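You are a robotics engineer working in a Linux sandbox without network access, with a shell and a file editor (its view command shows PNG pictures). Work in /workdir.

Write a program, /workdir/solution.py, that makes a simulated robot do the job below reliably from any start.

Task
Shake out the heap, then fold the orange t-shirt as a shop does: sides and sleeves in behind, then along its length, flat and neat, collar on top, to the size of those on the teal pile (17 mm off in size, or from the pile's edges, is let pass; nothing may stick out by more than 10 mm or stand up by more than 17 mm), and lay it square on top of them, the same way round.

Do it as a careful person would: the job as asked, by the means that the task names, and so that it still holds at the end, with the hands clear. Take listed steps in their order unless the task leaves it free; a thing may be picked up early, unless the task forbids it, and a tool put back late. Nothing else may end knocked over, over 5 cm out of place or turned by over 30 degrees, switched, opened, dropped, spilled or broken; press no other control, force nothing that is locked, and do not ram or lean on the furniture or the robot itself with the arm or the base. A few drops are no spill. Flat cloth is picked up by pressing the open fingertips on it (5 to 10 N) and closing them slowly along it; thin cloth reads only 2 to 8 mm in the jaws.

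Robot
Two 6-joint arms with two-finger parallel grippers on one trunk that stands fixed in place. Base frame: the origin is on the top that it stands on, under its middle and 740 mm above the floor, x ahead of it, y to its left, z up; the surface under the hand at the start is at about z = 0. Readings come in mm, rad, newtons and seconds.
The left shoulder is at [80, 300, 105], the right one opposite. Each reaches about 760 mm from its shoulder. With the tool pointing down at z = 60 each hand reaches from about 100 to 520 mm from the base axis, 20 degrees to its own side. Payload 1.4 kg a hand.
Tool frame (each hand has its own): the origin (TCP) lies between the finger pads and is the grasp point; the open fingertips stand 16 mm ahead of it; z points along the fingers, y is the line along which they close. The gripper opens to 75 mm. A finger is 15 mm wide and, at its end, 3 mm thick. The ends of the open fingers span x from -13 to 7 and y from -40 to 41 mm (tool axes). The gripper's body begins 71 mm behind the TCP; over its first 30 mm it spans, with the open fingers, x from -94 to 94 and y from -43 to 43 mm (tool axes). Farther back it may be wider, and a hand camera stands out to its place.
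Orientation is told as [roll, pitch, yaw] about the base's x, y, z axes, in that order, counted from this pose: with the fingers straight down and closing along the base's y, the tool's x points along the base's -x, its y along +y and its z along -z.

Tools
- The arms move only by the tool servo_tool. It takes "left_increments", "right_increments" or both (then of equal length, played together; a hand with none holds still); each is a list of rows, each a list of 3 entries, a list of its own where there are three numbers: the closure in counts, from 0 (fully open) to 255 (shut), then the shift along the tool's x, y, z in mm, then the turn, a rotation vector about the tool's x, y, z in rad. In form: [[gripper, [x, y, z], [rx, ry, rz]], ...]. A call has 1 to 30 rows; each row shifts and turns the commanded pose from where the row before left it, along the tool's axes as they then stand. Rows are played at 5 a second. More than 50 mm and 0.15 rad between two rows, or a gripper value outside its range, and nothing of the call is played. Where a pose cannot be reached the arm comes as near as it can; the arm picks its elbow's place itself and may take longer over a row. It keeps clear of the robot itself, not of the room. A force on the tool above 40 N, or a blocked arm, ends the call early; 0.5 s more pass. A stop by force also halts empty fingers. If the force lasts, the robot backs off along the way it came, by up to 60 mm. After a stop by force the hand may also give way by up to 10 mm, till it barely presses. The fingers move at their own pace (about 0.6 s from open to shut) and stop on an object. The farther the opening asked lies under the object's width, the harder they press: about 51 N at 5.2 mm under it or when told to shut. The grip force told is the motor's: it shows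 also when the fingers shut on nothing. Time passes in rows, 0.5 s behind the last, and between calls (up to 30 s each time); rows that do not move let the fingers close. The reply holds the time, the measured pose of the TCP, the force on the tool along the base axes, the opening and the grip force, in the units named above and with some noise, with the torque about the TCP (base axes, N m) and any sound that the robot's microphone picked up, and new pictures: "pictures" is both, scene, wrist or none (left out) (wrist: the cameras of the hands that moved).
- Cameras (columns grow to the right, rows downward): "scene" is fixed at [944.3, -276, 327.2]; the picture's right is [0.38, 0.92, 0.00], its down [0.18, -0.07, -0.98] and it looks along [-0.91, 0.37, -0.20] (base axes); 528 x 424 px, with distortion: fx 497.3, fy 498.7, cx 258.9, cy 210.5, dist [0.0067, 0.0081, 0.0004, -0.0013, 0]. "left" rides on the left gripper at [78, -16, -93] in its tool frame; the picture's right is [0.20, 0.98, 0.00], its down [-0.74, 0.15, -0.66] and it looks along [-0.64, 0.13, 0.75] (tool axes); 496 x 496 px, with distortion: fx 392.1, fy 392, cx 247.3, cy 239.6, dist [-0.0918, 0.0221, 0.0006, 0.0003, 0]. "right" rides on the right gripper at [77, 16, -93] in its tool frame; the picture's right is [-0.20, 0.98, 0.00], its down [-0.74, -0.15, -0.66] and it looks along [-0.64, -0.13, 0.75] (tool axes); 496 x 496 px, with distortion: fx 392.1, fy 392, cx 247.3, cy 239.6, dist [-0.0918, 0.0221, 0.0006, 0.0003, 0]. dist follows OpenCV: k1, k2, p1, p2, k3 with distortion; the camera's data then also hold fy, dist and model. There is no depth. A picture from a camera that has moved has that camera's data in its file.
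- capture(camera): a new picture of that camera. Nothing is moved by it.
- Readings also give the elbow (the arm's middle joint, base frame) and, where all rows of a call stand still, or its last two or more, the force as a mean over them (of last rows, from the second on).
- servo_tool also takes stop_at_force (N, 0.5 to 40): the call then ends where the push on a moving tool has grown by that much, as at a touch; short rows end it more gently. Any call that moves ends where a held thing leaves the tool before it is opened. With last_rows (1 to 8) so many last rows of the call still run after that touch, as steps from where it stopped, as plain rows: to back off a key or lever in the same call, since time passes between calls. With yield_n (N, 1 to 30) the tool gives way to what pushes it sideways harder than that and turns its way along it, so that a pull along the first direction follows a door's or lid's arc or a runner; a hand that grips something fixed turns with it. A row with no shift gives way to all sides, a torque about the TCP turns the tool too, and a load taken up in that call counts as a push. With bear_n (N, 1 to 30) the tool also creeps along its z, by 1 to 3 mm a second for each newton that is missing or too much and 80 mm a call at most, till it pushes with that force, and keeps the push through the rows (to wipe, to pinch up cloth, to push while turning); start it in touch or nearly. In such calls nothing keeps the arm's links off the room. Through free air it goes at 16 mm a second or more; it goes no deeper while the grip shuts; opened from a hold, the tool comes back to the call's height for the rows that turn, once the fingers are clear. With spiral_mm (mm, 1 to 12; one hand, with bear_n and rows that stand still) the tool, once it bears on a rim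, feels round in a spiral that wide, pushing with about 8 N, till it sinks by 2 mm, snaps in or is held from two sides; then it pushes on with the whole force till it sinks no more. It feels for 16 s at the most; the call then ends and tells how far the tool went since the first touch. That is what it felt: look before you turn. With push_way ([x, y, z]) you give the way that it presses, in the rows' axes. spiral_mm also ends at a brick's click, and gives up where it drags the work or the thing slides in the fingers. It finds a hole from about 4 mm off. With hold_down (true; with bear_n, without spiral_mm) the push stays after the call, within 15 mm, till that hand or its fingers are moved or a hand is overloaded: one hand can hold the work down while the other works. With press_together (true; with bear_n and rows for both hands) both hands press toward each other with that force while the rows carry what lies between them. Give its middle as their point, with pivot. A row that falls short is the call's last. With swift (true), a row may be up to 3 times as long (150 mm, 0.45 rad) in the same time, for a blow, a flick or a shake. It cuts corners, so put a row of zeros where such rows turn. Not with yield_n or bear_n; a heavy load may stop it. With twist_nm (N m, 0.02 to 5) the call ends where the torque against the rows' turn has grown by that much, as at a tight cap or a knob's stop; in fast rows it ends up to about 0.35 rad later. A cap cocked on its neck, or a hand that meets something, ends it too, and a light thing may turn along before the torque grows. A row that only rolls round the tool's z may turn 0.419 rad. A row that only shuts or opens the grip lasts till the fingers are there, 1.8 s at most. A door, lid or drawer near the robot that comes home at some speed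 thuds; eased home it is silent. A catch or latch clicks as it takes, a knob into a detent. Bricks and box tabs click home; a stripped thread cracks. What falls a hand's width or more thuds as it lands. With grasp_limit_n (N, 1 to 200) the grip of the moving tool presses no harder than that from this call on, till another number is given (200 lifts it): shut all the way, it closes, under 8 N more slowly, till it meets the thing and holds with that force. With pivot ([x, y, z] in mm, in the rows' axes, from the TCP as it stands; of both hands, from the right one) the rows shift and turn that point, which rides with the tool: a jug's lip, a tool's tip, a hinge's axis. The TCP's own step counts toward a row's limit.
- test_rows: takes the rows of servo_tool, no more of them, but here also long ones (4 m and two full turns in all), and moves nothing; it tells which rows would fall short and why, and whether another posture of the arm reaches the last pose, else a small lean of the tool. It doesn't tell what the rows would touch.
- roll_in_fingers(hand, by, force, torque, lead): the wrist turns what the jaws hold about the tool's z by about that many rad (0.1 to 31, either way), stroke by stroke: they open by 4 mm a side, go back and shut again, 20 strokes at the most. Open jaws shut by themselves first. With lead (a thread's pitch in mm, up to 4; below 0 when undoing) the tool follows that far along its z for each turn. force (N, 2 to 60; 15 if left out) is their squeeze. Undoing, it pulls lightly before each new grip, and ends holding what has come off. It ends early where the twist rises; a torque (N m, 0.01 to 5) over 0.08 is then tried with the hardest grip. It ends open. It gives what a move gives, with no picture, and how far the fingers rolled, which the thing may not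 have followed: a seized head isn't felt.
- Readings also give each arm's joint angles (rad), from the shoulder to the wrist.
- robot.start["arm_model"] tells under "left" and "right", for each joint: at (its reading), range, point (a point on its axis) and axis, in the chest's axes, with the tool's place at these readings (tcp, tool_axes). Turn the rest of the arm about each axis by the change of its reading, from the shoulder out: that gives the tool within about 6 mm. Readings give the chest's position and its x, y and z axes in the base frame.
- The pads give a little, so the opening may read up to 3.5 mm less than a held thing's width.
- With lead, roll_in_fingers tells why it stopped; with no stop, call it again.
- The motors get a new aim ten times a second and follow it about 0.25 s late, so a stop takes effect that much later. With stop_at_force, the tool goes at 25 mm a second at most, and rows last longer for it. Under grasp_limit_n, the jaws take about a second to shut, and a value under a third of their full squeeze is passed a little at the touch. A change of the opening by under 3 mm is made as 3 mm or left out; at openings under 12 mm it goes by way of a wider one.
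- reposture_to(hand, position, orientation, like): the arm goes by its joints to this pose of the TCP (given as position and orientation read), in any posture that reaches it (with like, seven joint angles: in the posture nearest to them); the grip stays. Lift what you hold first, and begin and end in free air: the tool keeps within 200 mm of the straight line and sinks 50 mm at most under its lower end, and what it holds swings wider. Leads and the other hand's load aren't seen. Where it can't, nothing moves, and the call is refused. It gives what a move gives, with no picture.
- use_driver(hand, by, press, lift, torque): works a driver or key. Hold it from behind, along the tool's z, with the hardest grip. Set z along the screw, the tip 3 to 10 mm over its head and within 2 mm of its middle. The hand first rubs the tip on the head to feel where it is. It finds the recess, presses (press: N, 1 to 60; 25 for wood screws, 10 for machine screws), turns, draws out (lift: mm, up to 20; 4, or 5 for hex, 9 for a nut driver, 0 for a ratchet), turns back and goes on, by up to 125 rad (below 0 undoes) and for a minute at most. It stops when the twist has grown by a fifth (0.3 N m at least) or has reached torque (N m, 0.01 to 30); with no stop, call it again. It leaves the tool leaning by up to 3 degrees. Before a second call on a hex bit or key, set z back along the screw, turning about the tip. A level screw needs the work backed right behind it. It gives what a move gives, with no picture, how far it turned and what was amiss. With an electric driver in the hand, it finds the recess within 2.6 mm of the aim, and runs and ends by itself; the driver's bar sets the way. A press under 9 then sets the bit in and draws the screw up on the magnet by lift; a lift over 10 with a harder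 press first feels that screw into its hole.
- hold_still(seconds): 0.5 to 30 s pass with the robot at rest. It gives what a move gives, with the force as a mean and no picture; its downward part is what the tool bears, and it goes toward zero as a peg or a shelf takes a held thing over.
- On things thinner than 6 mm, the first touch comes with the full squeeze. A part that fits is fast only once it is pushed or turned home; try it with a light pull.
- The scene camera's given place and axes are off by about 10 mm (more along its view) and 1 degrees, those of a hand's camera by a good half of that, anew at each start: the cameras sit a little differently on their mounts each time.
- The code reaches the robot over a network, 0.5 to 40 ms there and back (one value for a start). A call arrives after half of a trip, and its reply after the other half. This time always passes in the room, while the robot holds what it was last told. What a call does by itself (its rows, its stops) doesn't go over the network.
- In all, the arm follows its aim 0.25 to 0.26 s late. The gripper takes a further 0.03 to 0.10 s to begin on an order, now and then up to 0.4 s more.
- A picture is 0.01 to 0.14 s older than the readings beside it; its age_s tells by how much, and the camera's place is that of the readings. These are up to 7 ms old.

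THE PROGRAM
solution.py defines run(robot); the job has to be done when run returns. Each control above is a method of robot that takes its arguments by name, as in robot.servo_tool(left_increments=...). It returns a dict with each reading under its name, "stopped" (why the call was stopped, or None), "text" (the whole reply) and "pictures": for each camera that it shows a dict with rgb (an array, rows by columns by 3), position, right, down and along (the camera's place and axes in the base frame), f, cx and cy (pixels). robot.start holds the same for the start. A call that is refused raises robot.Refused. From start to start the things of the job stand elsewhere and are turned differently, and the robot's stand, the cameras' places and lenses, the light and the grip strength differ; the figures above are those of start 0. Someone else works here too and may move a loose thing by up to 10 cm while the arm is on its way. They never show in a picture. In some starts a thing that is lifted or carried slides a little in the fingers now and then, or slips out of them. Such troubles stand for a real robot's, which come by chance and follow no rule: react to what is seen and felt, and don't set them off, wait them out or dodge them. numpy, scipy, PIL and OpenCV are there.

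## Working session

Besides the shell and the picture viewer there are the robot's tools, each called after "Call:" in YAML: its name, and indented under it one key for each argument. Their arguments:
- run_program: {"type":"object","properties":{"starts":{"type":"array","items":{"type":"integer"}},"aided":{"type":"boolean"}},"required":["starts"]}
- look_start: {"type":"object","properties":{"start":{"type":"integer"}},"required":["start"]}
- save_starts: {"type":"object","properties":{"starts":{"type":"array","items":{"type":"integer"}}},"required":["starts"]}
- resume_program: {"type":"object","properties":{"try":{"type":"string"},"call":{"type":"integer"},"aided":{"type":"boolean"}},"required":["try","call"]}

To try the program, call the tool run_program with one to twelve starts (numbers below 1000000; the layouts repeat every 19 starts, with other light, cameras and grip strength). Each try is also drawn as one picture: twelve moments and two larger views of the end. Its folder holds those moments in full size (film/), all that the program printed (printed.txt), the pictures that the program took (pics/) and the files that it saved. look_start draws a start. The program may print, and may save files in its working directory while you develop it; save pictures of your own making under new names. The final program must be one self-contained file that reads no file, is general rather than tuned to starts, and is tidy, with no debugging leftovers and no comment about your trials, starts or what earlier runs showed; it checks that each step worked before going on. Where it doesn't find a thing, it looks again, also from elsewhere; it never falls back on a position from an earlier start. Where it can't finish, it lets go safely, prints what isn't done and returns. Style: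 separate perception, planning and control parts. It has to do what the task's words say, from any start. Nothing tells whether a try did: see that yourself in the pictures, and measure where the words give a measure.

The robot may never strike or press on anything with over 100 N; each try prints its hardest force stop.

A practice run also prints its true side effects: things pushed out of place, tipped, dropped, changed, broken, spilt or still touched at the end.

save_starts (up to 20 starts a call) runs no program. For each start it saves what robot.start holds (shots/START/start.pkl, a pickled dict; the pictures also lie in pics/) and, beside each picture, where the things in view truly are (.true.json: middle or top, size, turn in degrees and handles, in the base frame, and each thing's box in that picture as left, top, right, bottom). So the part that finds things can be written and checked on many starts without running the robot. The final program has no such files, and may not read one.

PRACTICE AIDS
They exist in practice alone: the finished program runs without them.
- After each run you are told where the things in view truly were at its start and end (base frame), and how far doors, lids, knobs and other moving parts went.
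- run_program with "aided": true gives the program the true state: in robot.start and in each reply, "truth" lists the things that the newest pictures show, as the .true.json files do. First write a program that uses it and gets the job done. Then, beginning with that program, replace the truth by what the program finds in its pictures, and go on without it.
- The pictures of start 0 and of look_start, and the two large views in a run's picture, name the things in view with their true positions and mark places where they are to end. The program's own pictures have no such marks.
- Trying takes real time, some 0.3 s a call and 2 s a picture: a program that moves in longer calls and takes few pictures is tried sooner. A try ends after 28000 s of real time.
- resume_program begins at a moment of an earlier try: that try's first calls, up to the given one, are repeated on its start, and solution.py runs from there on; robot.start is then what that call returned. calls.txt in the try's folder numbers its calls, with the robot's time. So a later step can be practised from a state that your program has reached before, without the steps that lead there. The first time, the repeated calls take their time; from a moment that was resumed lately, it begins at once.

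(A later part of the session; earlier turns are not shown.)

```bash
cd /workdir; cat dev/e22.py; cat dev/prim12.py; cat dev/prim11.py; cat dev/prim10.py
```

```text
def sides(d, eyes, shirt):
    for sg in (-1, 1):
        h, name = HANDS[sg < 0], 'm%d' % (1 + (sg > 0))
        w = fold_side(d, eyes, shirt, sg, h, name, line_v=90., at=.25, z1=14 if sg < 0 else 22, H=50, du=DU[0], bulge=20, span=29, back=(30, 15), wide=34)
        keep = (lambda uv: uv[:, 1] > -50) if sg < 0 else (lambda uv: np.abs(uv[:, 1]) < 58)
        V = [eyes.look_at(h, shirt.world([u, 20 * sg]), 1) for u in (110, 340)]
        shirt = refit(V, shirt, keep); x = things(d.reply)[0]
        W = [k[sg > 0] for k in widths(V, shirt)]
        line = np.polyfit((20, 60, 120, 200, 280, 350, 420), W, 1)
        pts = [[u, np.polyval(line, u) - 12 * sg] for u in np.linspace(415, 30, 8)] + [[100, 15 * sg], [120, -35 * sg], [160, -5 * sg]]
        pat2(d, eyes, [shirt.world(p) for p in pts], hands=[h], high=45 if sg < 0 else 55)
        V = [eyes.look_at(h, shirt.world([u, 0]), 1) for u in (110, 340)]; eyes.park(h)
        shirt = refit(V, shirt, keep)
        draw(V, shirt, name); y = things(d.robot.capture(camera='scene'))[0]
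        say('RESULT', START, name, w, x['top_z'], y['top_z'], W, [k[sg > 0] for k in widths(V, shirt)])
    say('STAGE1 at call', NCALL[0])
    return shirt, V
def hem(d, eyes, shirt, V, P):
    f, L, W = measure(V, shirt, 6); t = TopView(V, f, (L - 40, L - 15), (-150, 150), 5, 1.); c = t.v[t.blob(ORANGE).mean(0) > .5]
    say('RESULT strip', L, W, 'hem', c[0], c[-1]); f = Frame(f.origin, f.angle + (c[0] + c[-1]) / 2 / L)
    hem_flip(d, eyes, f, L, c[-1] - c[0], **P)
    say('STAGE2 at call', NCALL[0], f.origin, f.angle)
def packet(d, eyes, f, name, z=12):
    V = [eyes.look_at(h, f.world([110, 0]), 1) if not eyes.park(HANDS[h == 'left']) else 0 for h in ('right', 'left')]; f, L, W = measure(V, f, z); f, L, W = measure(V, f, z)
    draw(V, f, name, z + 3, (-80, 320), (-200, 200)); say('RESULT', name, f.origin, f.angle, L, W); tell(d, f, 'RESULT ' + name)
    return f, L, W

DU = [-15]
def collar(d, eyes, shirt, V, P):
    f, L, W = measure(V, shirt, 6); t = TopView(V, f, (40, 65), (-150, 150), 5, 1.); c = t.v[t.blob(ORANGE).mean(0) > .5]
    say('RESULT strip', L, W, 'shoulders', c[0], c[-1]); f = Frame(f.world([0, (c[0] + c[-1]) / 2]), f.angle - (c[0] + c[-1]) / 2 / L)
    collar_over(d, eyes, f, L, c[-1] - c[0], **P)
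    say('STAGE2 at call', NCALL[0], f.origin, f.angle)
    f, L, W = packet(d, eyes, Frame(f.world([L + 15, 0]), f.angle + np.pi), 'packet'); eyes.park(*HANDS)
    goal = Frame(np.array([300., 0]), f.angle + wrap(-f.angle - .1 + .5) - .5)
    slide2(d, 'right', Frame(f.world([L / 2, 0]), f.angle), goal); eyes.park('right')
    say('STAGE3 at call', NCALL[0])
def last(d, eyes, P):
    pile = pile_now(d, eyes, np.array([330., 400]))
    f, L, W = packet(d, eyes, Frame(np.array([190., 0]), 0.), 'turned')
    collar = Frame(pile.world([-114.5, 0]), pile.angle)
    carry(d, eyes, f, L, W, pile, **P)
    V = [eyes.look_at('left', pile.origin, 1)]; draw(V, collar, 'laid', 55, (-80, 320), (-200, 200)); tell(d, collar, 'RESULT laid')
    pat2(d, eyes, [collar.world([u, v]) for u, vs in ((205, (-70, 70)), (115, (70, -70)), (45, (-70, 0, 70))) for v in vs], z=52, high=60, hands=['left'])
    moved = pile_now(d, eyes, pile.origin); draw([eyes.view('left')], collar, 'patted', 55, (-80, 320), (-200, 200)); tell(d, collar, 'RESULT patted'); say('RESULT pile moved', pile.local(moved.origin), moved.angle - pile.angle)
    eyes.park(*HANDS)
def run(robot):
    d, eyes, shirt = setup(robot)
    P = {2: dict(hem=dict(H=185, power=1.2, depth=12), carry=dict(lean=.95)),
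         5: dict(hem=dict(H=185, power=1.7, depth=12), carry=dict(lean=.7, depth=14)),
         13: dict(hem=dict(H=150, power=2., lean=.7, depth=15), carry=dict(lean=1.2, depth=22)),
         17: dict(hem=dict(H=100, power=2.5, depth=12), carry=dict(lean=.45, depth=10))}[START]
    if robot.start['clock'] == 0:
        shirt, V = sides(d, eyes, shirt); collar(d, eyes, shirt, V, P['hem'])
    last(d, eyes, P['carry'])
def collar_over(d, eyes, f, L, W, uc=48., to=18., H=185., zend=26., lean=.5, toe=-.2, lean1=1.15, power=1.5, out=dict(out=45, rise=6), **how):
    K = scoop(d, {h: Jaws(f, s, uc, W / 2, 1., lean, np.pi, toe) for h, s in SIDE.items()}, lean=.6, **how); tell(d, f, 'collar scooped')
    a, b = uc, L + to - uc; J = {h: [] for h in HANDS}
    for t in np.linspace(0, np.pi, 33)[1:]:
        c, s = quarter(t, 2. if t < np.pi / 2 else power); share = (1 - c) / 2
        for h, k in K.items():
            z0 = k.z if t < np.pi / 2 else zend
            J[h].append(replace(k, u=a + (b - a) * share, z=z0 + (H - z0) * s, lean=np.interp(t, [0, 1.57, 3.14], [k.lean, 1.2, lean1]), roll=np.interp(t, [0, 1.57, 2.3, 3.14], [np.pi, 1.57, 1.1, .1]), toe=toe * max(0, 1 - t / 1.57)))
    for name, i, j in (('up', 0, 16), ('d1', 16, 22), ('d2', 22, 27), ('down', 27, 32)):
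        go(d, {h: x[i:j] for h, x in J.items()}, 'both'); tell(d, f, 'collar ' + name)
    say('   end', [low_tip(d, h, f) for h in HANDS]); slide_out(d, {h: j[-1] for h, j in J.items()}, **out); eyes.park(*HANDS)
def carry(d, eyes, f, L, W, pile, uc=.48, lean=.95, zcarry=130., zend=22., out={}, **how):
    """f: u from the neck points, face up; pile: its middle."""
    u = L * uc; g = Frame(f.world([u, 0]), f.angle)
    end = {h: best_jaws(d.postures, h, Jaws(pile, s, u - L / 2, W / 2 - how.get('bite', 18), 42 + zend, 1.)) for h, s in SIDE.items()}
    K = scoop(d, {h: Jaws(g, s, -15 * np.tan(.7 * end[h].toe), W / 2, 1., lean, 0., .7 * end[h].toe) for h, s in SIDE.items()}, **how); tell(d, f, 'scooped')
    up = {h: replace(k, z=zcarry, u=0.) for h, k in K.items()}
    over = {h: replace(end[h], z=zcarry) for h in HANDS}; last = K
    for name, to, n in (('up', up, 8), ('over', over, 20), ('down', end, 9)):
        go(d, {h: between(last[h], to[h], n) + [to[h]] for h in HANDS}, 'both'); last = to; tell(d, pile if name in ('over', 'down') else f, name)
    say('   end', [low_tip(d, h, pile) for h in HANDS], 'want', u - L / 2, end['left'].v); slide_out(d, end, **out); eyes.park(*HANDS)
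def scoop(d, E, depth=18., opening=54., force=.5, hold=2., gap=12., bite=18., advance=0., lean=1., pics='both'):
    """E: shut jaws with their tip at the edge, on the ground."""
    P = d.postures; at = lambda e, s, k, w=opening: e.moved(-s, k, s * np.tan(e.toe)).opened(w)
    seeds = {h: np.r_[P.arms[h].seed(e.goal().tip, .3)[:4], .8, .3 - e.roll * .7] for h, e in E.items()}
    q, miss, cost = P.solve({h: at(e, -gap - 10, 70).goal() for h, e in E.items()}, {**d.aim, **seeds}, stay=1., rounds=40); say('scoop', miss, cost)
    d.travel({h: q[h] for h in E}, dict.fromkeys(E, opening), lowest=90)
    go(d, {h: [at(e, -gap, k) for k in (45, 25, 10, 2)] for h, e in E.items()})
    paths, miss, _ = P.follow({h: [at(e, s, 0).goal() for s in np.r_[-gap, np.linspace(-gap, depth, 8), depth]] for h, e in E.items()}, d.aim)
    d.play({h: [(d.arms[h].pressing(x, force), w) for x, w in paths[h]] for h in E}, pics); say('   low', [(low_tip(d, h, e.frame), round(e.u), round(e.v)) for h, e in E.items()])
    paths, miss, _ = P.follow({h: [at(e, depth + advance * t, 0, opening * (1 - t)).goal() for t in np.r_[np.linspace(0, 1, 8), 1]] for h, e in E.items()}, d.aim)
    d.play({h: [(d.arms[h].pressing(x, hold), w) for x, w in paths[h]] for h in E}, pics); say('   shut', [low_tip(d, h, e.frame) for h, e in E.items()])
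    shut = {h: at(e, depth + advance, 3, 0) for h, e in E.items()}
    taut = {h: replace(k.moved(depth + advance - bite, 20), lean=max(lean, k.lean)) for h, k in shut.items()}
    go(d, {h: between(shut[h], taut[h], 4) for h in E}, pics); say('RESULT widths', [d.width(h) for h in E])
    return taut
def hem_flip(d, eyes, f, L, W, uc=30., to=20., H=150., zend=30., lean=1.2, lean1=.6, toe1=-.3, power=2., rollby=.95, out=dict(out=35, rise=25), **how):
    K = scoop(d, {h: Jaws(f, s, L - uc, W / 2, 1., lean) for h, s in SIDE.items()}, **how); tell(d, f, 'hem scooped')
    a, b = L - uc, to + uc; J = {h: [] for h in HANDS}
    for t in np.linspace(0, np.pi, 29)[1:]:
        c, s = quarter(t, power); share = (1 - c) / 2
        for h, k in K.items():
            z0 = k.z if t < np.pi / 2 else zend
            J[h].append(replace(k, u=a + (b - a) * share, z=z0 + (H - z0) * s, lean=np.interp(t, [0, 1.57, 3.14], [k.lean, 1.2, lean1]), roll=min(t / rollby, 3.), toe=toe1 * max(0, t / 1.57 - 1)))
    go(d, {h: j[:14] for h, j in J.items()}, 'both'); tell(d, f, 'hem up')
    go(d, {h: j[14:22] for h, j in J.items()}, 'both')
    go(d, {h: j[22:] for h, j in J.items()}, 'both'); tell(d, f, 'hem down')
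    say('   end', [low_tip(d, h, f) for h in HANDS]); slide_out(d, {h: j[-1] for h, j in J.items()}, **out); eyes.park(*HANDS)
def best_jaws(P, h, base):
    best = np.inf, None
    for toe in (-.6, -.3, 0, .3, .6, .8):
        for lean in (.6, .8, 1., 1.2, 1.4):
            k = replace(base, toe=toe, lean=lean); q = {h: np.r_[P.arms[h].seed(k.goal().tip, .3)[:4], .8, .3]}; total = 6 * abs(toe) + 10 * abs(lean - 1.15)
            for j in (k, k.moved(0, 70)):
                q, miss, cost = P.solve({h: j.goal()}, q, stay=1., rounds=40); total += 5 * miss + cost
            if total < best[0]: best = total, k
    say('jaws', h, round(best[0]), best[1].toe, best[1].lean)
    return best[1]
def carry(d, eyes, f, L, W, pile, uc=.48, lean=.95, zroll=165., zcarry=135., zend=22., out={}, **how):
    """f: u from the neck points, face down, collar away; pile: its middle."""
    u = L * uc; g = Frame(f.world([u, 0]), wrap(f.angle - np.pi))
    end = {h: best_jaws(d.postures, h, Jaws(pile, s, u - L / 2, W / 2 - how.get('bite', 18), 42 + zend, 1.)) for h, s in SIDE.items()}
    K = scoop(d, {h: Jaws(g, s, 0, W / 2, 1., lean, np.pi, -.5 * end[h].toe) for h, s in SIDE.items()}, **how); tell(d, f, 'scooped')
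    up = {h: replace(k, z=100.) for h, k in K.items()}
    mid = {h: replace(k, z=zroll, roll=np.pi / 2, lean=1.25, toe=0., u=0.) for h, k in K.items()}
    rolled = {h: replace(k, z=zcarry, roll=0., lean=1.1, toe=.5 * end[h].toe) for h, k in mid.items()}
    over = {h: replace(end[h], z=zcarry) for h in HANDS}; last = K
    for name, to, n in (('up', up, 6), ('mid', mid, 12), ('rolled', rolled, 12), ('over', over, 20), ('down', end, 9)):
        go(d, {h: between(last[h], to[h], n) + [to[h]] for h in HANDS}, 'both'); last = to; tell(d, pile if name in ('over', 'down') else f, name)
    say('   end', [low_tip(d, h, pile) for h in HANDS], 'want', u - L / 2, end['left'].v); slide_out(d, end, **out); eyes.park(*HANDS)
SIDE = {'left': 1, 'right': -1}
from dataclasses import replace
@dataclass
class Jaws:
    """A hand at a side edge: tip (u, v, z) in the frame; it leans toward the cloth's middle from that side."""
    frame: Frame
    side: int
    u: float
    v: float
    z: float
    lean: float
    roll: float = 0.
    toe: float = 0.
    opening: float = 0.
    def goal(self):
        ahead, inward = lifted(self.frame.axes[0], 0), -self.side * lifted(self.frame.axes[1], 0)
        z = np.sin(self.lean) * inward - np.cos(self.lean) * UP; y = np.cos(self.lean) * inward + np.sin(self.lean) * UP
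        y = -self.side * (np.cos(self.roll) * y - np.sin(self.roll) * ahead)
        z = np.cos(self.toe) * z + np.sin(self.toe) * ahead
        return Goal(lifted(self.frame.world([self.u, self.side * self.v]), self.z), [(TOOL_Z, z, 30), (TOOL_Y, unit(y - z * (y @ z)), 60)], self.opening)
    def opened(self, opening):
        """The same place for the lower fingertip, at another opening."""
        k = (opening - self.opening) / 2 * np.sign(self.lean)
        return replace(self, v=self.v - k * np.cos(self.lean), z=self.z + k * np.sin(self.lean), opening=opening)
    def moved(self, out=0., up=0., along=0.):
        return replace(self, v=self.v + out * np.sign(self.lean), z=self.z + up, u=self.u + along)
def between(a, b, n):
    out = []
    for t in np.linspace(0, 1, n + 1)[1:]:
        f = Frame(a.frame.origin + t * (b.frame.origin - a.frame.origin), a.frame.angle + t * wrap(b.frame.angle - a.frame.angle))
        out.append(Jaws(f, a.side, *(getattr(a, k) + t * (getattr(b, k) - getattr(a, k)) for k in ('u', 'v', 'z', 'lean', 'roll', 'toe', 'opening'))))
    return out
def go(d, J, pics='none'): return d.follow({h: [j.goal() for j in js] for h, js in J.items()}, pics)
def low_tip(d, h, f):
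    tip, tool = d.pose(h); low = tip - np.sign(tool[2, 1]) * tool[:, 1] * d.width(h) / 2
    return np.r_[f.local(low), low[2], d.width(h)].round(1).tolist()
def scoop(d, E, depth=22., opening=54., force=1.5, gap=14., bite=18., pics='both'):
    """E: shut jaws with their tip at the edge, on the ground."""
    P = d.postures; at = lambda e, s, k: e.moved(-s, k, s * np.tan(e.toe)).opened(opening)
    seeds = {h: np.r_[P.arms[h].seed(e.goal().tip, .3)[:4], .8, .3] for h, e in E.items()}
    q, miss, cost = P.solve({h: at(e, -gap - 10, 70).goal() for h, e in E.items()}, {**d.aim, **seeds}, stay=1., rounds=40); say('scoop', miss, cost)
    d.travel({h: q[h] for h in E}, dict.fromkeys(E, opening), lowest=90)
    go(d, {h: [at(e, -gap, k) for k in (45, 25, 10, 2)] for h, e in E.items()})
    paths, miss, _ = P.follow({h: [at(e, s, 0).goal() for s in np.r_[-gap, np.linspace(-gap, depth, 8), depth]] for h, e in E.items()}, d.aim)
    d.play({h: [(d.arms[h].pressing(x, force), w) for x, w in paths[h]] for h in E}, pics); say('   low', [(low_tip(d, h, e.frame), e.u, e.v) for h, e in E.items()])
    J, taut = {}, {}
    for h, e in E.items():
        k = at(e, depth, 3); shut = e.moved(-depth - 3, 16, (depth + 3) * np.tan(e.toe)); taut[h] = shut.moved(depth + 3 - bite, 6)
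        J[h] = [k] + between(k, shut, 6) + [shut] + between(shut, taut[h], 2)
    go(d, J, pics); say('   shut', [low_tip(d, h, e.frame) for h, e in E.items()])
    return taut
def slide_out(d, K, opening=26., out=50., rise=4., pics='both'):
    J = {}
    for h, k in K.items():
        wide = k.opened(opening); away = wide.moved(out, rise, -out * np.tan(k.toe))
        J[h] = between(k, wide, 2) + [wide] + between(wide, away, 6) + between(away, away.moved(5, 70), 2)
    go(d, J, pics)
def quarter(t, power):
    c, s = np.cos(t), np.sin(t); r = (abs(c) ** power + abs(s) ** power) ** (-1 / power)
    return c * r, s * r
def hem_flip(d, eyes, f, L, W, uc=30., to=20., H=150., bite=18., depth=22., zend=30., lean=1.2, lean1=.6, toe1=-.3, force=1.5, out=dict(out=35, rise=25)):
    K = scoop(d, {h: Jaws(f, s, L - uc, W / 2, 1., lean) for h, s in SIDE.items()}, bite=bite, depth=depth, force=force); tell(d, f, 'hem scooped')
    a, b = L - uc, to + uc; J = {h: [] for h in HANDS}
    for t in np.linspace(0, np.pi, 29)[1:]:
        for h, k in K.items():
            z0 = k.z if t < np.pi / 2 else zend
            J[h].append(replace(k, u=(a + b) / 2 + (a - b) / 2 * np.cos(t), z=z0 + (H - z0) * np.sin(t), lean=np.interp(t, [0, 1.57, 3.14], [lean, 1.2, lean1]), roll=min(1.05 * t, 3.), toe=toe1 * max(0, t / 1.57 - 1)))
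    go(d, {h: j[:14] for h, j in J.items()}, 'both'); tell(d, f, 'hem up')
    go(d, {h: j[14:] for h, j in J.items()}, 'both'); tell(d, f, 'hem down')
    say('   end', [low_tip(d, h, f) for h in HANDS]); slide_out(d, {h: j[-1] for h, j in J.items()}, **out); eyes.park(*HANDS)
def press_on(d, h, p, z=8., force=4., opening=40.):
    low, cost = free_posture(d, h, lifted(p, z)); say('press cost', cost)
    tool = d.arms[h].true_pose(low)[1]; wishes = [(TOOL_Y, tool[:, 1], 60), (TOOL_Z, tool[:, 2], 20)]
    near, mid, top = (d.postures.solve({h: Goal(lifted(p, z + k), wishes)}, {h: low})[0][h] for k in (6, 25, 70))
    d.travel({h: top}, {h: opening}, lowest=z + 70)
    d.play({h: [(q, opening) for q in (mid, near, d.arms[h].pressing(low, force))]})
    return {h: [(q, opening) for q in (near, mid, top)]}
def page(d, eyes, h, f, L, W, goal, uc=.5, depth=26., lean=1.2, toe=.35, over=8., zend=22., power=1.8, clear=30., hold=True, lean1=1.1, force=1.5, out={}):
    """f, goal: u from the neck points."""
    other = HANDS[h == 'left']; u = L * uc; zt = 42
    if hold: lift = press_on(d, other, f.world([L / 2, -W / 2 + 35]))
    k = scoop(d, {h: Jaws(f, 1, u - depth * np.tan(toe), W / 2, 1., lean, toe=toe)}, depth=depth, bite=depth + 3, force=force)[h]; tell(d, f, 'scooped')
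    if hold: d.play(lift); eyes.park(other)
    R = W / 2 + k.v; up, down = [], []
    for t in np.linspace(0, np.pi / 2, 15)[1:]:
        c, s = np.cos(t), np.sin(t); up.append(replace(k, v=-W / 2 + 35 + (R - 35) * c, z=k.z + (R + 25 - k.z) * s, lean=lean * (1 - t / 1.571)))
    high = replace(up[-1], z=zt + R + clear + 15); top = replace(high, frame=goal, v=W / 2 + over)
    touch = replace(top, z=zt + R)
    for t in np.linspace(0, np.pi / 2, 19)[1:]:
        c, s = quarter(t, power); down.append(replace(touch, v=touch.v - (R + over) * s, z=zt + zend + (R - zend) * c, lean=-lean1 * t / 1.571))
    for name, js in (('up1', up[:7]), ('up', up[7:] + between(up[-1], high, 3)), ('over', between(high, top, 22) + [top] * 2), ('touch', between(top, touch, 4)), ('down1', down[:9]), ('down2', down[9:])):
        go(d, {h: js}, 'both'); tell(d, goal, name)
    say('   end', low_tip(d, h, goal), 'want', k.u, -k.v); slide_out(d, {h: down[-1]}, **out)
```

```bash
cd /workdir; python3 dev/sheet.py 4 400 runs/028_start{2,5,13,17}/packet.png runs/028_start{2,5,13,17}/turned.png runs/028_start{2,5,13,17}/laid.png; cat dev/sheet.py; cat dev/crop.py; ls runs/028_start2/pics | head -100 | tr '\n' ' '
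```

```text
import sys,glob,os
from PIL import Image,ImageDraw
def sheet(files,out='/workdir/tmp.png',cols=4,w=400):
    ims=[Image.open(f).convert('RGB') for f in files]
    ims=[i.resize((w,int(i.height*w/i.width)),Image.LANCZOS) for i in ims]
    h=max(i.height for i in ims);rows=(len(ims)+cols-1)//cols
    W=Image.new('RGB',(w*min(cols,len(ims)),h*rows))
    for k,(i,f) in enumerate(zip(ims,files)):
        ImageDraw.Draw(i).text((3,3),os.path.basename(f)[:-4],fill=(255,255,0))
        W.paste(i,((k%cols)*w,(k//cols)*h))
    W.save(out)
if __name__=='__main__':
    sheet(sys.argv[3:],cols=int(sys.argv[1]),w=int(sys.argv[2]))
import sys, cv2, numpy as np
# crop.py COLS SCALE files: crops round the orange
cols, S, fs = int(sys.argv[1]), float(sys.argv[2]), sys.argv[3:]
T = []
for f in fs:
    im = cv2.imread(f); b, g, r = im.astype(float).transpose(2, 0, 1)
    m = ((r - b) / (r + g + b + 15) > .26) & (r > 55); m = cv2.morphologyEx(m.astype(np.uint8), cv2.MORPH_OPEN, np.ones((3, 3)))
    y, x = np.nonzero(m); cy, cx = ((y.min() + y.max()) // 2, (x.min() + x.max()) // 2) if len(y) else (212, 264)
    W = 1880 // cols; H = int(W * .62)
    c = cv2.resize(cv2.getRectSubPix(im, (int(W / S), int(H / S)), (float(cx), float(cy))), (W, H), interpolation=cv2.INTER_CUBIC)
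    cv2.putText(c, f.split('/')[1][-7:] + ' ' + f.split('/')[-1][:-4], (3, 14), 0, .5, (0, 255, 255)); T.append(c)
T += [T[0] * 0] * (-len(T) % cols)
cv2.imwrite('tmp.png', np.vstack([np.hstack(T[i:i + cols]) for i in range(0, len(T), cols)]))
000_left.json 000_left.png 000_right.json 000_right.png 000_scene.json 000_scene.png 002_right.json 002_right.png 005_right.json 005_right.png 006_right.json 006_right.png 007_right.json 007_right.png 011_right.json 011_right.png 012_right.json 012_right.png 022_right.json 022_right.png 023_right.json 023_right.png 026_scene.json 026_scene.png 027_left.json 027_left.png 029_left.json 029_left.png 030_left.json 030_left.png 032_left.json 032_left.png 036_left.json 036_left.png 037_left.json 037_left.png 047_left.json 047_left.png 048_left.json 048_left.png 051_scene.json 051_scene.png 055_left.json 055_left.png 055_right.json 055_right.png 055_scene.json 055_scene.png 056_left.json 056_left.png 056_right.json 056_right.png 056_scene.json 056_scene.png 057_left.json 057_left.png 057_right.json 057_right.png 057_scene.json 057_scene.png 058_left.json 058_left.png 058_right.json 058_right.png 058_scene.json 058_scene.png 059_left.json 059_left.png 059_right.json 059_right.png 059_scene.json 059_scene.png 060_left.json 060_left.png 060_right.json 060_right.png 060_scene.json 060_scene.png 061_left.json 061_left.png 061_right.json 061_right.png 061_scene.json 061_scene.png 062_left.json 062_left.png 062_right.json 062_right.png 062_scene.json 062_scene.png 065_right.json 065_right.png 068_left.json 068_left.png 078_left.json 078_left.png 081_right.json 081_right.png 083_left.json 083_left.png 
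```

View /workdir/tmp.png

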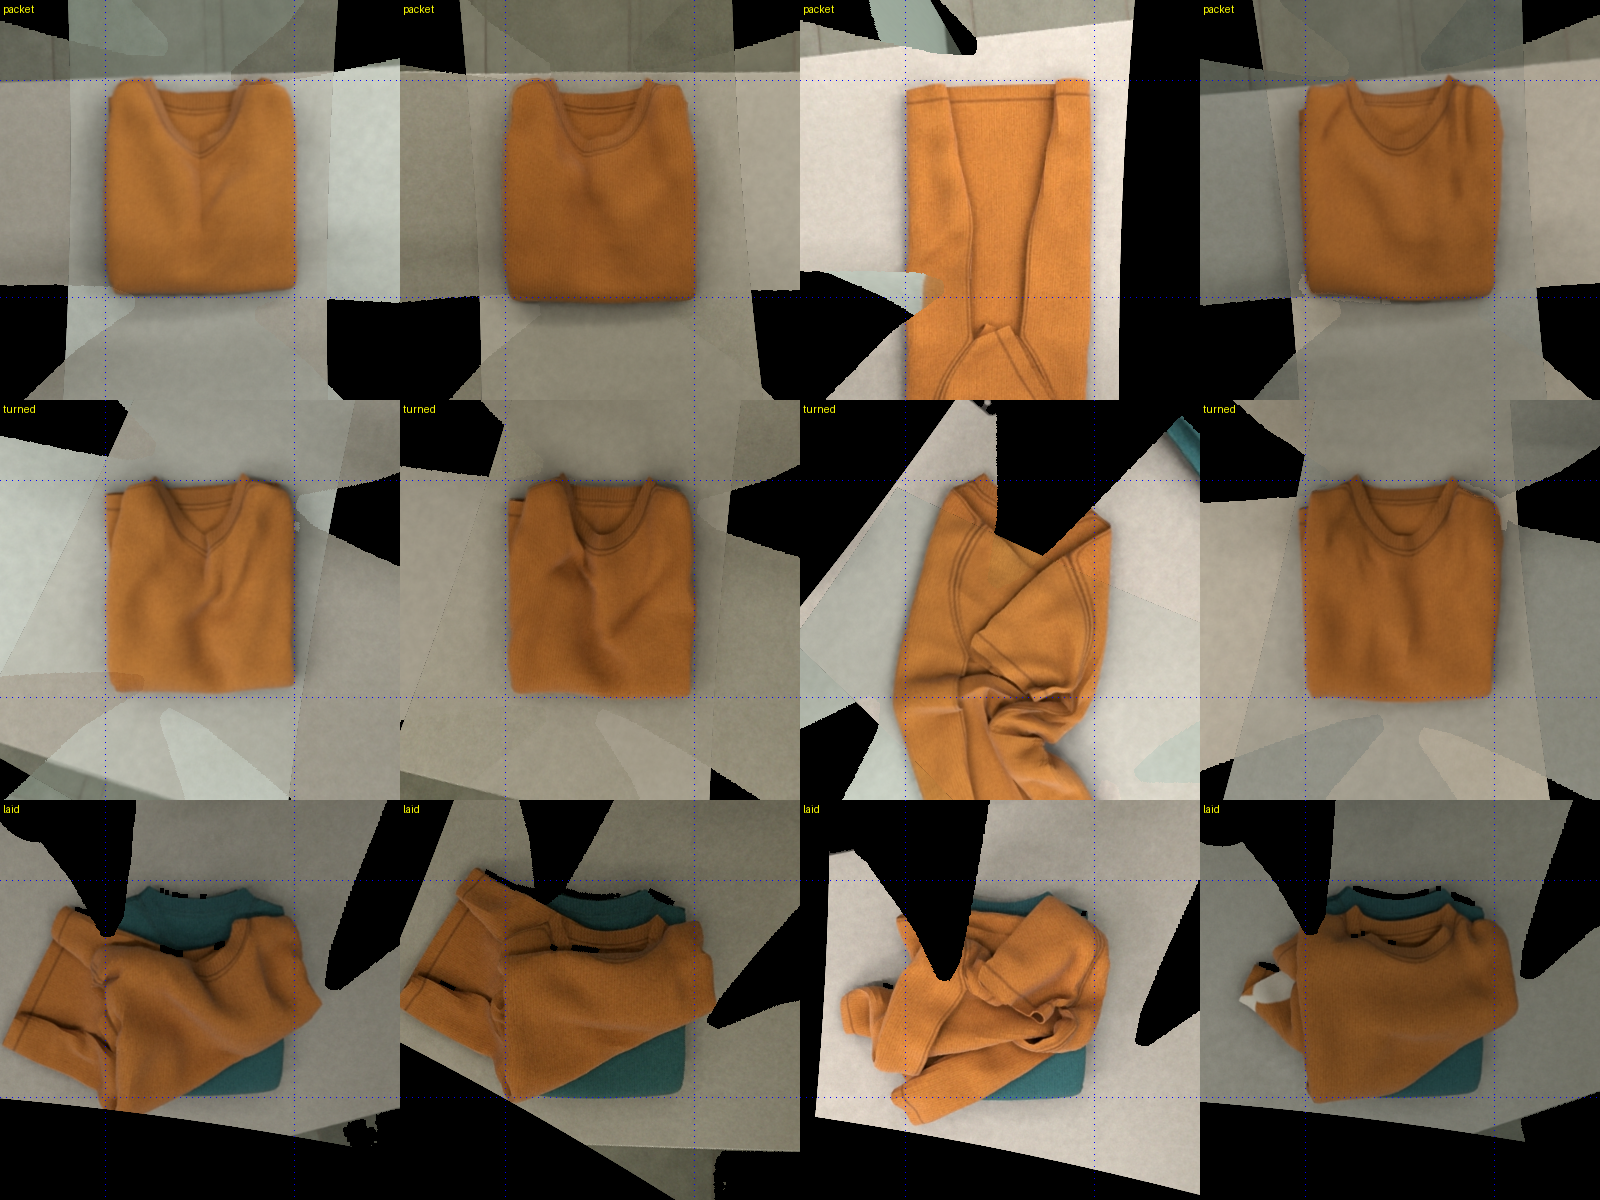

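```bash
cd /workdir; for s in 2 5 13 17; do echo "=== $s"; grep -n -A60 STAGE1 runs/028_start$s/log.txt | grep -B100 STAGE2 | cut -c1-220 | grep -v "park"; done
```

```text
=== 2
41:STAGE1 at call 37
42-RESULT strip 434.65686065206546 180.0 shoulders -91.0 95.0
43-scoop 174.71023799075132 124.67647982859695
44-  [38] travel<scoop       t=101.4 real=253 l aim[198.4  61.2  85.9] off[0. 0. 0.] z[ 17  31 -94] F[-0.7 -1.   1. ] w=53.7 FAIL stopped in row 17 (left hand): the arm was blocked (arm near the other arm); the commanded
45-  [38] travel<scoop       t=101.4 real=253 r aim[ 204.2 -110.6   90.9] off[0. 0. 0.] z[-27  -7 -96] F[-0.1  1.2  0.5] w=54.7 FAIL stopped in row 17 (left hand): the arm was blocked (arm near the other arm); the comman
46-  [39] follow<go          t=106.0 real=256 l aim[123.   56.4  15.9] off[ 2.5 -0.6  3.1] z[-20 -47 -86] F[ 0.1 -0.8  0.8] w=53.7 
47-  [39] follow<go          t=106.0 real=256 r aim[ 121.2 -106.1   15.9] off[ 1.8 -0.6  1.9] z[-21  43 -88] F[0.7 0.  0.3] w=54.7 
48-  [40] scoop<collar_over  t=108.6 real=260 l aim[117.4  34.7  12.1] off[ 6.9 19.8  1.5] z[-16 -41 -90] F[-0.1 10.8 15.3] w=54.1 
49-  [40] scoop<collar_over  t=108.6 real=260 r aim[116.  -84.3  12.2] off[  5.7 -21.5   2.2] z[-16  41 -90] F[ -1.2 -11.7  17.7] w=54.7 
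50-   low [([50.8, 104.1, 2.5, 54.1], 48, 93), ([50.0, -106.0, 3.3, 54.7], 48, 93)]
51-  [41] scoop<collar_over  t=110.0 real=264 l aim[122.2  53.2  11. ] off[0. 0. 0.] z[-18 -42 -89] F[-0.5 -0.6 -0.2] w=31.3 FAIL stopped in row 4 (right hand): the force on the tool passed its limit at 40 N (the reading
52-  [41] scoop<collar_over  t=110.0 real=264 r aim[ 121.  -104.6   11.7] off[0. 0. 0.] z[-16  42 -89] F[-0.7 -1.5  2.4] w=30.3 FAIL stopped in row 4 (right hand): the force on the tool passed its limit at 40 N (the read
53-   shut [[49.2, 92.3, 4.4, 31.3], [49.9, -93.4, 5.3, 30.3]]
54-  [42] follow<go          t=111.3 real=272 l aim[118.   50.2  24. ] off[1.5 0.1 0.8] z[-20 -54 -81] F[-0.1 -0.8  0.4] w=3.1 
55-  [42] follow<go          t=111.3 real=272 r aim[116.4 -99.7  24. ] off[-0.2 -1.7 -5.9] z[-26  45 -86] F[-0.2 -0.3 -0.4] w=3.4 
56-RESULT widths [3.1, 3.4]
57-collar scooped own [[426, 71, 6], [425, -69, 6], [87, 51, 11], [84, -58, 19]] neck [ 7. -1.] top 36.0 open 0.5 {}
58-  [43] follow<go          t=115.2 real=291 l aim[298.8  48.2 185. ] off[-1.9 -0.7 -4.2] z[ -1 -93 -38] F[-1.5 -0.8 -0.4] w=3.1 
59-  [43] follow<go          t=115.2 real=291 r aim[ 297.2 -101.8  185. ] off[-1.6  1.7 -6.4] z[  0  93 -38] F[-0.7 -0.5 -0.8] w=3.4 
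60-collar up own [[423, 71, 6], [420, -70, 6], [279, -7, 77], [274, 74, 57]] neck [178.  -6.] top 214.0 open 0.3 {}
61-  [44] follow<go          t=117.0 real=301 l aim[378.6  47.3 132.6] off[-0.8 -0.2 -0.9] z[ -1 -92 -38] F[-3.3 -0.2 -1. ] w=3.1 
62-  [44] follow<go          t=117.0 real=301 r aim[ 377.  -102.7  132.6] off[-2.4  3.2 -5.2] z[  0  92 -39] F[-2.   0.6  0.4] w=3.4 
63-collar d1 own [[423, 71, 6], [420, -70, 6], [320, -7, 14], [326, 46, 17]] neck [270.  -9.] top 167.0 open 0.28 {}
64-  [45] follow<go          t=118.5 real=313 l aim[428.   46.8  87.6] off[-0.2 -0.8 -0. ] z[ -1 -92 -40] F[-2.1  0.4 -0.5] w=3.1 
65-  [45] follow<go          t=118.5 real=313 r aim[ 426.4 -103.2   87.6] off[-2.5  1.  -1.7] z[  1  92 -40] F[-1.3  0.4  0. ] w=3.4 
66-collar d2 own [[423, 71, 6], [420, -70, 6], [321, -9, 5], [327, 43, 20]] neck [366.  -3.] top 114.0 open 0.27 {}
67-  [46] follow<go          t=120.1 real=324 l aim[477.1  46.3  26. ] off[-1.6 -2.3  1. ] z[ -1 -91 -41] F[-3.  -0.5  0.3] w=3.1 
68-  [46] follow<go          t=120.1 real=324 r aim[ 475.5 -103.7   26. ] off[-2.  2. -0.] z[  1  91 -41] F[ 0.1  0.  -0.6] w=3.4 
69-collar down own [[428, 72, 6], [427, -69, 5], [329, -8, 4], [338, 40, 20]] neck [434.   0.] top 43.0 open 0.26 {}
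70-   end [[403.3, 73.3, 25.6, 3.1], [402.8, -73.7, 24.4, 3.4]]
71-  [47] follow<go          t=123.0 real=334 l aim[477.6  91.  113.9] off[-1.2  0.4 -8.8] z[  0 -91 -41] F[-2.3 -1.2  0.1] w=26.2 
72-  [47] follow<go          t=123.0 real=334 r aim[ 475.  -148.4  113.9] off[ -3.1   1.8 -12.2] z[  1  91 -42] F[2.7 0.2 0.2] w=26.2 
75-STAGE2 at call 48 [ 71.7 -24.3] -0.010794128032430138
=== 5
41:STAGE1 at call 37
42-RESULT strip 436.7300185785143 180.0 shoulders -88.0 90.0
43-scoop 182.44461275974518 124.16053437215955
44-  [38] travel<scoop       t=101.2 real=249 l aim[172.9  68.9  73.6] off[0. 0. 0.] z[ 14  35 -92] F[0.  1.1 0.2] w=54.6 FAIL None ['left hand out of reach, approached as far as the arm can: row 17 (row 17: the arm woul
45-  [38] travel<scoop       t=101.2 real=249 r aim[180.5 -55.5  80. ] off[0. 0. 0.] z[-29  -3 -96] F[-0.7 -0.9 -0.7] w=54.0 FAIL None ['left hand out of reach, approached as far as the arm can: row 17 (row 17: the arm w
46-  [39] follow<go          t=105.6 real=251 l aim[115.4  84.4  15.9] off[ 0.5 -0.3  3.7] z[-19 -46 -86] F[-0.8  0.5  0.2] w=54.6 
47-  [39] follow<go          t=105.6 real=251 r aim[118.7 -70.2  15.9] off[-0.6  0.2  1.7] z[-16  47 -87] F[ 0.  -0.9  0.2] w=54.0 
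48-  [40] scoop<collar_over  t=108.2 real=255 l aim[110.6  62.6  12.1] off[ 4.  20.1 -0.5] z[-17 -40 -90] F[-0.8  9.9 12.8] w=54.8 
49-  [40] scoop<collar_over  t=108.2 real=255 r aim[112.9 -48.3  12.3] off[  2.5 -19.6  -0.2] z[-19  39 -90] F[-0.4 -9.5 13. ] w=54.2 
50-   low [([48.7, 100.7, 0.7, 54.8], 48, 89), ([46.2, -99.8, 1.3, 54.2], 48, 89)]
51-  [41] scoop<collar_over  t=109.4 real=258 l aim[112.9  83.5   9.4] off[0. 0. 0.] z[-17 -40 -90] F[-0.1  0.9  1.4] w=38.9 FAIL stopped in row 3 (right hand): the force on the tool passed its limit at 40 N (the reading
52-  [41] scoop<collar_over  t=109.4 real=258 r aim[116.6 -67.1  10.8] off[0. 0. 0.] z[-18  40 -90] F[0.2 0.9 0.1] w=38.2 FAIL stopped in row 3 (right hand): the force on the tool passed its limit at 40 N (the readings a
53-   shut [[47.4, 94.3, 1.6, 38.9], [47.8, -91.6, 3.1, 38.2]]
54-  [42] follow<go          t=110.8 real=266 l aim[110.7  77.9  24. ] off[ 0.1  1.2 -3.9] z[-24 -50 -83] F[-0.2 -0.5 -0.8] w=3.1 
55-  [42] follow<go          t=110.8 real=266 r aim[113.7 -63.9  24. ] off[-0.9 -2.9 -5.6] z[-19  52 -83] F[-0.6  0.  -0.4] w=2.9 
56-RESULT widths [3.1, 2.9]
57-collar scooped own [[427, 67, 6], [427, -77, 6], [91, 57, 5], [91, -65, 17]] neck [ 6. -1.] top 34.0 open 0.5 {}
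58-  [43] follow<go          t=114.6 real=288 l aim[292.4  81.9 185. ] off[-2.5 -1.7 -3.7] z[  2 -93 -37] F[-1.5  0.  -0.6] w=3.1 
59-  [43] follow<go          t=114.6 real=288 r aim[295.5 -60.1 185. ] off[-2.4 -0.5 -3.5] z[ -2  93 -38] F[-1.7  0.  -0.4] w=2.7 
60-collar up own [[422, 66, 6], [421, -78, 6], [261, 18, 78], [288, 15, 66]] neck [174.  -2.] top 214.0 open 0.29 {}
61-  [44] follow<go          t=116.4 real=300 l aim[386.7  83.9 151.1] off[-0.2 -2.8 -0.9] z[  2 -93 -38] F[-1.  -0.9 -0.6] w=3.1 
62-  [44] follow<go          t=116.4 real=300 r aim[389.7 -58.1 151.1] off[-2.1  1.2 -3.1] z[ -2  92 -38] F[-2.3  0.4 -0.9] w=2.7 
63-collar d1 own [[422, 66, 6], [421, -78, 6], [353, -46, 16], [356, 27, 19]] neck [274.  -2.] top 185.0 open 0.26 {}
64-  [45] follow<go          t=118.0 real=312 l aim[443.1  85.1  97.4] off[-0.9 -3.   0.5] z[  1 -92 -39] F[-2.2  0.  -0.8] w=3.1 
65-  [45] follow<go          t=118.0 real=312 r aim[446.1 -56.9  97.4] off[-1.5  3.5 -0.8] z[ -2  92 -39] F[-2.2  0.  -0.3] w=2.7 
66-collar d2 own [[422, 66, 6], [421, -78, 6], [356, -34, 12], [355, 27, 16]] neck [409.   3.] top 119.0 open 0.26 {}
67-  [46] follow<go          t=119.5 real=324 l aim[471.7  85.7  26. ] off[-2.5 -5.   1.1] z[  0 -91 -41] F[-2.  -0.4  0.5] w=3.1 
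68-  [46] follow<go          t=119.5 real=324 r aim[474.8 -56.2  26. ] off[-2.1  2.3  0.5] z[ -4  91 -41] F[-2.   0.6  1.2] w=2.7 
69-collar down own [[422, 65, 6], [420, -78, 6], [358, -29, 8], [355, 27, 15]] neck [437.  -1.] top 44.0 open 0.26 {}
70-   end [[404.3, 66.6, 25.7, 3.1], [404.8, -69.2, 25.3, 2.7]]
71-  [47] follow<go          t=122.4 real=336 l aim[470.8 130.4 113.9] off[ -2.2  -3.4 -11.1] z[  3 -91 -41] F[ 0.3  0.4 -0.1] w=26.2 
72-  [47] follow<go          t=122.4 real=336 r aim[ 475.7 -100.9  113.9] off[ -2.2   2.9 -13.9] z[ -1  91 -41] F[-0.3 -0.5 -1.2] w=26.0 
75-STAGE2 at call 48 [66.6  6. ] 0.021438576285709852
=== 13
41:STAGE1 at call 37
42-RESULT strip 435.52903835547494 186.0 shoulders -88.0 90.0
43-scoop 258.5256123615251 134.16657569794756
44-  [38] travel<scoop       t=102.4 real=264 l aim[201.4  16.4 110.7] off[0. 0. 0.] z[ 14  24 -96] F[-0.3  1.6 -0.1] w=54.0 FAIL None ['left hand out of reach, approached as far as the arm can: row 19 (row 19: joint 4, 
45-  [38] travel<scoop       t=102.4 real=264 r aim[ 183.9 -107.7   83.1] off[0. 0. 0.] z[-37 -11 -92] F[-1.1 -2.1 -1. ] w=54.0 FAIL None ['left hand out of reach, approached as far as the arm can: row 19 (row 19: joint 
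46-  [39] follow<go          t=103.2 real=265 l aim[152.7  38.   20.4] off[ 46.8 -23.3  83.5] z[ 13  21 -97] F[ 0.1 -1.   0.1] w=54.0 FAIL None ['right hand out of reach, approached as far as the arm can: row 1 (row 1: t
47-  [39] follow<go          t=103.2 real=265 r aim[ 183.9 -107.7   83.1] off[0. 0. 0.] z[-37 -11 -92] F[-1.  -1.6 -0.4] w=54.0 FAIL None ['right hand out of reach, approached as far as the arm can: row 1 (row 1: the arm
48-  [40] scoop<collar_over  t=104.0 real=267 l aim[142.6  14.6  15.7] off[57.3  0.9 88.4] z[ 13  21 -97] F[ 0.2 -2.1  0.7] w=54.0 FAIL None ['right hand out of reach, approached as far as the arm can: row 1 (row 1: the 
49-  [40] scoop<collar_over  t=104.0 real=267 r aim[ 183.9 -107.7   83.1] off[0. 0. 0.] z[-37 -11 -92] F[-1.4 -1.4  0. ] w=54.0 FAIL None ['right hand out of reach, approached as far as the arm can: row 1 (row 1: the arm
50-   low [([98.1, 38.8, 97.7, 54.0], 48, 89), ([122.3, -76.9, 78.6, 54.0], 48, 89)]
51-  [41] scoop<collar_over  t=104.9 real=270 l aim[142.8  42.7  -9.3] off[ 56.4 -26.9 114. ] z[ 13  20 -97] F[ 1.  -1.7 -0.3] w=54.0 FAIL None ['right hand out of reach, approached as far as the arm can: row 1 (row 1: t
52-  [41] scoop<collar_over  t=104.9 real=270 r aim[ 183.9 -107.7   83.1] off[0. 0. 0.] z[-37 -11 -92] F[-1.6 -0.9 -0.5] w=54.0 FAIL None ['right hand out of reach, approached as far as the arm can: row 1 (row 1: the arm
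53-   shut [[97.3, 39.0, 98.5, 54.0], [122.3, -76.9, 78.6, 54.0]]
54-  [42] follow<go          t=106.2 real=272 l aim[145.9  29.5  24. ] off[ 52.8 -13.7  80.6] z[ 13  20 -97] F[ 0.4 -0.7  0.1] w=0.0 FAIL None ['right hand out of reach, approached as far as the arm can: row 1 (row 1: th
55-  [42] follow<go          t=106.2 real=272 r aim[ 183.8 -108.2   83.3] off[0. 0. 0.] z[-37 -11 -92] F[-0.7 -0.7 -0.3] w=0.0 FAIL None ['right hand out of reach, approached as far as the arm can: row 1 (row 1: the arm 
56-RESULT widths [0.0, 0.0]
57-collar scooped own [[427, 73, 6], [435, -67, 6], [105, 51, 11], [102, -59, 14]] neck [12. -5.] top 25.0 open 0.54 {}
58-  [43] follow<go          t=107.2 real=273 l aim[222.3  18.3 126. ] off[-23.1  -3.2 -21.9] z[ 13  20 -97] F[ 0.6 -1.1 -1. ] w=0.0 FAIL None ['right hand out of reach, approached as far as the arm can: row 1 (row 1: th
59-  [43] follow<go          t=107.2 real=273 r aim[ 183.8 -108.2   83.3] off[0. 0. 0.] z[-37 -11 -92] F[-0.6 -0.1 -0.8] w=0.0 FAIL None ['right hand out of reach, approached as far as the arm can: row 1 (row 1: the arm 
60-collar up own [[427, 73, 6], [435, -67, 6], [105, 51, 11], [102, -59, 14]] neck [12. -5.] top 25.0 open 0.54 {}
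61-  [44] follow<go          t=109.8 real=276 l aim[210.5 -69.7 102.2] off[0. 0. 0.] z[   4    8 -100] F[-0.2  0.6 -0.6] w=0.0 FAIL None ['left hand out of reach, approached as far as the arm can: row 10 (row 10: joint 4
62-  [44] follow<go          t=109.8 real=276 r aim[ 403.5 -151.8  129.1] off[-114.1   34.1  -10.6] z[ -6  76 -64] F[-0.2  0.4  0.4] w=0.0 FAIL None ['left hand out of reach, approached as far as the arm can: row 10 (row
63-collar d1 own [[427, 73, 6], [435, -67, 6], [105, 51, 11], [102, -59, 14]] neck [12. -5.] top 25.0 open 0.54 {}
64-  [45] follow<go          t=111.0 real=279 l aim[241.  -67.1  88.5] off[0. 0. 0.] z[-12  -3 -99] F[-1.4  2.4  0.1] w=0.0 FAIL None ['left hand out of reach, approached as far as the arm can: row 3 (row 3: the arm woul
65-  [45] follow<go          t=111.0 real=279 r aim[ 461.2 -160.2   84.5] off[-169.4   41.3   33.3] z[ -6  76 -64] F[-2.   0.3  0.1] w=0.0 FAIL None ['left hand out of reach, approached as far as the arm can: row 3 (row 
66-collar d2 own [[427, 73, 6], [435, -67, 6], [105, 51, 11], [102, -59, 14]] neck [12. -5.] top 25.0 open 0.54 {}
67-  [46] follow<go          t=111.8 real=281 l aim[241.  -67.1  88.5] off[0. 0. 0.] z[-12  -3 -99] F[-0.7 -0.1 -0.5] w=0.0 FAIL None ['left hand out of reach, approached as far as the arm can: row 1 (row 1: the arm woul
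68-  [46] follow<go          t=111.8 real=281 r aim[ 482.1 -163.3   26. ] off[-189.4   44.8   92.7] z[ -5  77 -64] F[ 0.  -0.2  0.2] w=0.0 FAIL None ['left hand out of reach, approached as far as the arm can: row 1 (row 
69-collar down own [[427, 73, 6], [435, -67, 6], [105, 51, 11], [102, -59, 14]] neck [12. -5.] top 25.0 open 0.54 {}
70-   end [[153.0, -10.8, 88.5, 0.0], [211.6, -54.2, 118.7, 0.0]]
71-  [47] follow<go          t=113.2 real=283 l aim[241.9 -67.5  88.2] off[0. 0. 0.] z[-12  -4 -99] F[-0.5  1.8 -0.5] w=13.0 FAIL None ['left hand out of reach, approached as far as the arm can: row 1 (row 1: the arm wou
72-  [47] follow<go          t=113.2 real=283 r aim[ 475.6 -207.5  113.9] off[-183.2   88.7    4.1] z[ -5  77 -64] F[-0.9  0.3 -0.1] w=13.0 FAIL None ['left hand out of reach, approached as far as the arm can: row 1 (row
75-STAGE2 at call 48 [ 91.2 -34.2] -0.1457059989784756
=== 17
41:STAGE1 at call 37
42-RESULT strip 432.0527244106999 182.0 shoulders -89.0 92.0
43-scoop 183.72452812282458 120.00161482123148
44-  [38] travel<scoop       t=101.5 real=250 l aim[190.6  83.7  85. ] off[0. 0. 0.] z[-17  14 -98] F[ 0.2  1.1 -3.9] w=54.1 FAIL None ['left hand out of reach, approached as far as the arm can: row 17 (row 17: the arm w
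45-  [38] travel<scoop       t=101.5 real=250 r aim[176.7 -51.9  77. ] off[0. 0. 0.] z[  8 -38 -92] F[ 0.7 -3.7 -0.2] w=54.1 FAIL None ['left hand out of reach, approached as far as the arm can: row 17 (row 17: the arm w
46-  [39] follow<go          t=105.7 real=253 l aim[127.4  87.6  15.9] off[  1.5 -11.6   0.4] z[ -7 -49 -87] F[0.4 0.9 3.1] w=53.8 
47-  [39] follow<go          t=105.7 real=253 r aim[118.6 -69.8  15.9] off[ 0.1 11.   1.8] z[-19  49 -85] F[-0.3 -0.1  2.3] w=53.8 
48-  [40] scoop<collar_over  t=108.3 real=264 l aim[120.6  65.9  12.2] off[6.4 8.8 0.8] z[-10 -43 -90] F[-5.2 12.2 19.5] w=54.1 
49-  [40] scoop<collar_over  t=108.3 real=264 r aim[114.7 -48.   12. ] off[ 1.1 16.9  6.7] z[-18  51 -84] F[-0.4 -2.5  5.2] w=53.8 
50-   low [([49.4, 90.4, 1.4, 54.1], 48, 90), ([46.5, -63.3, 4.7, 53.8], 48, 90)]
51-  [41] scoop<collar_over  t=110.1 real=274 l aim[127.1  72.5   6.8] off[0. 0. 0.] z[ -9 -47 -88] F[-0.1  0.  -0.2] w=7.3 FAIL stopped in row 7 (left hand): the force on the tool passed its limit at 40 N (the readings 
52-  [41] scoop<collar_over  t=110.1 real=274 r aim[114.6 -41.6  10.3] off[0. 0. 0.] z[-18  51 -84] F[0.2 0.2 0.2] w=7.6 FAIL stopped in row 7 (left hand): the force on the tool passed its limit at 40 N (the readings are
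53-   shut [[50.9, 67.0, 5.1, 7.3], [45.0, -54.1, 8.4, 7.6]]
54-  [42] follow<go          t=111.5 real=281 l aim[122.2  81.5  24. ] off[ 1.4 -9.3  5.1] z[-13 -52 -85] F[ 0.3 -1.8 -1.5] w=4.0 
55-  [42] follow<go          t=111.5 real=281 r aim[114.1 -63.2  24. ] off[1.1 6.8 4.3] z[-25  55 -80] F[-1.   2.2 -0.3] w=7.6 
56-RESULT widths [4.0, 7.6]
57-collar scooped own [[420, 76, 6], [423, -73, 6], [75, 44, 21], [94, -53, 44]] neck [ 15. -13.] top 49.0 open 0.5 {}
58-  [43] follow<go          t=115.3 real=300 l aim[301.4  71.6 100. ] off[-5.3 -5.8  3.5] z[ -8 -93 -35] F[-2.8 -3.7  0.7] w=4.0 
59-  [43] follow<go          t=115.3 real=300 r aim[293.3 -73.2 100. ] off[-3.4  1.9  1.3] z[  3  93 -37] F[ 0.1  4.1 -1. ] w=4.6 
60-collar up own [[420, 76, 6], [423, -73, 6], [235, 20, 81], [227, -3, 5]] neck [237. -17.] top 145.0 open 0.34 {}
61-  [44] follow<go          t=117.2 real=312 l aim[405.7  65.8  91.3] off[-2.8 -9.   2.8] z[ -7 -93 -36] F[ 1.3 -2.6  0. ] w=4.0 
62-  [44] follow<go          t=117.2 real=312 r aim[397.6 -79.   91.3] off[-4.2  1.5  1.4] z[  5  92 -38] F[-1.   3.8 -0.5] w=4.6 
63-collar d1 own [[420, 76, 6], [423, -73, 6], [334, 14, 65], [292, 1, 5]] neck [352. -19.] top 133.0 open 0.28 {}
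64-  [45] follow<go          t=118.8 real=323 l aim[465.2  62.5  62.7] off[-4.9 -8.7  2.4] z[ -7 -92 -38] F[-4.2 -3.7  0.1] w=4.0 
65-  [45] follow<go          t=118.8 real=323 r aim[457.2 -82.3  62.7] off[-3.3  1.9  1.1] z[  4  92 -40] F[-2.   2.3 -0.7] w=4.6 
66-collar d2 own [[421, 76, 6], [423, -73, 6], [382, 13, 34], [314, 2, 5]] neck [418. -20.] top 96.0 open 0.26 {}
67-  [46] follow<go          t=120.3 real=334 l aim[478.1  61.8  26. ] off[-3.6 -9.5  4.8] z[ -7 -92 -39] F[-0.8 -1.6  0.2] w=4.0 
68-  [46] follow<go          t=120.3 real=334 r aim[470.1 -83.   26. ] off[-2.7  1.3  2.6] z[  3  91 -42] F[ 1.4  3.1 -0.1] w=4.6 
69-collar down own [[421, 76, 6], [423, -73, 6], [388, 14, 11], [315, 2, 5]] neck [434. -21.] top 47.0 open 0.27 {}
70-   end [[399.2, 63.6, 29.0, 4.0], [399.6, -72.3, 26.5, 4.6]]
71-  [47] follow<go          t=123.2 real=345 l aim[480.6 106.4 113.9] off[  0.   -1.6 -11.3] z[ -4 -91 -41] F[ 4.6  0.6 -0.2] w=26.4 
72-  [47] follow<go          t=123.2 real=345 r aim[ 467.6 -127.6  113.9] off[ -2.9  -3.1 -14.3] z[  6  89 -44] F[ 3.   0.2 -0.7] w=25.4 
75-STAGE2 at call 48 [72.7 11.7] -0.055568138795919014
```

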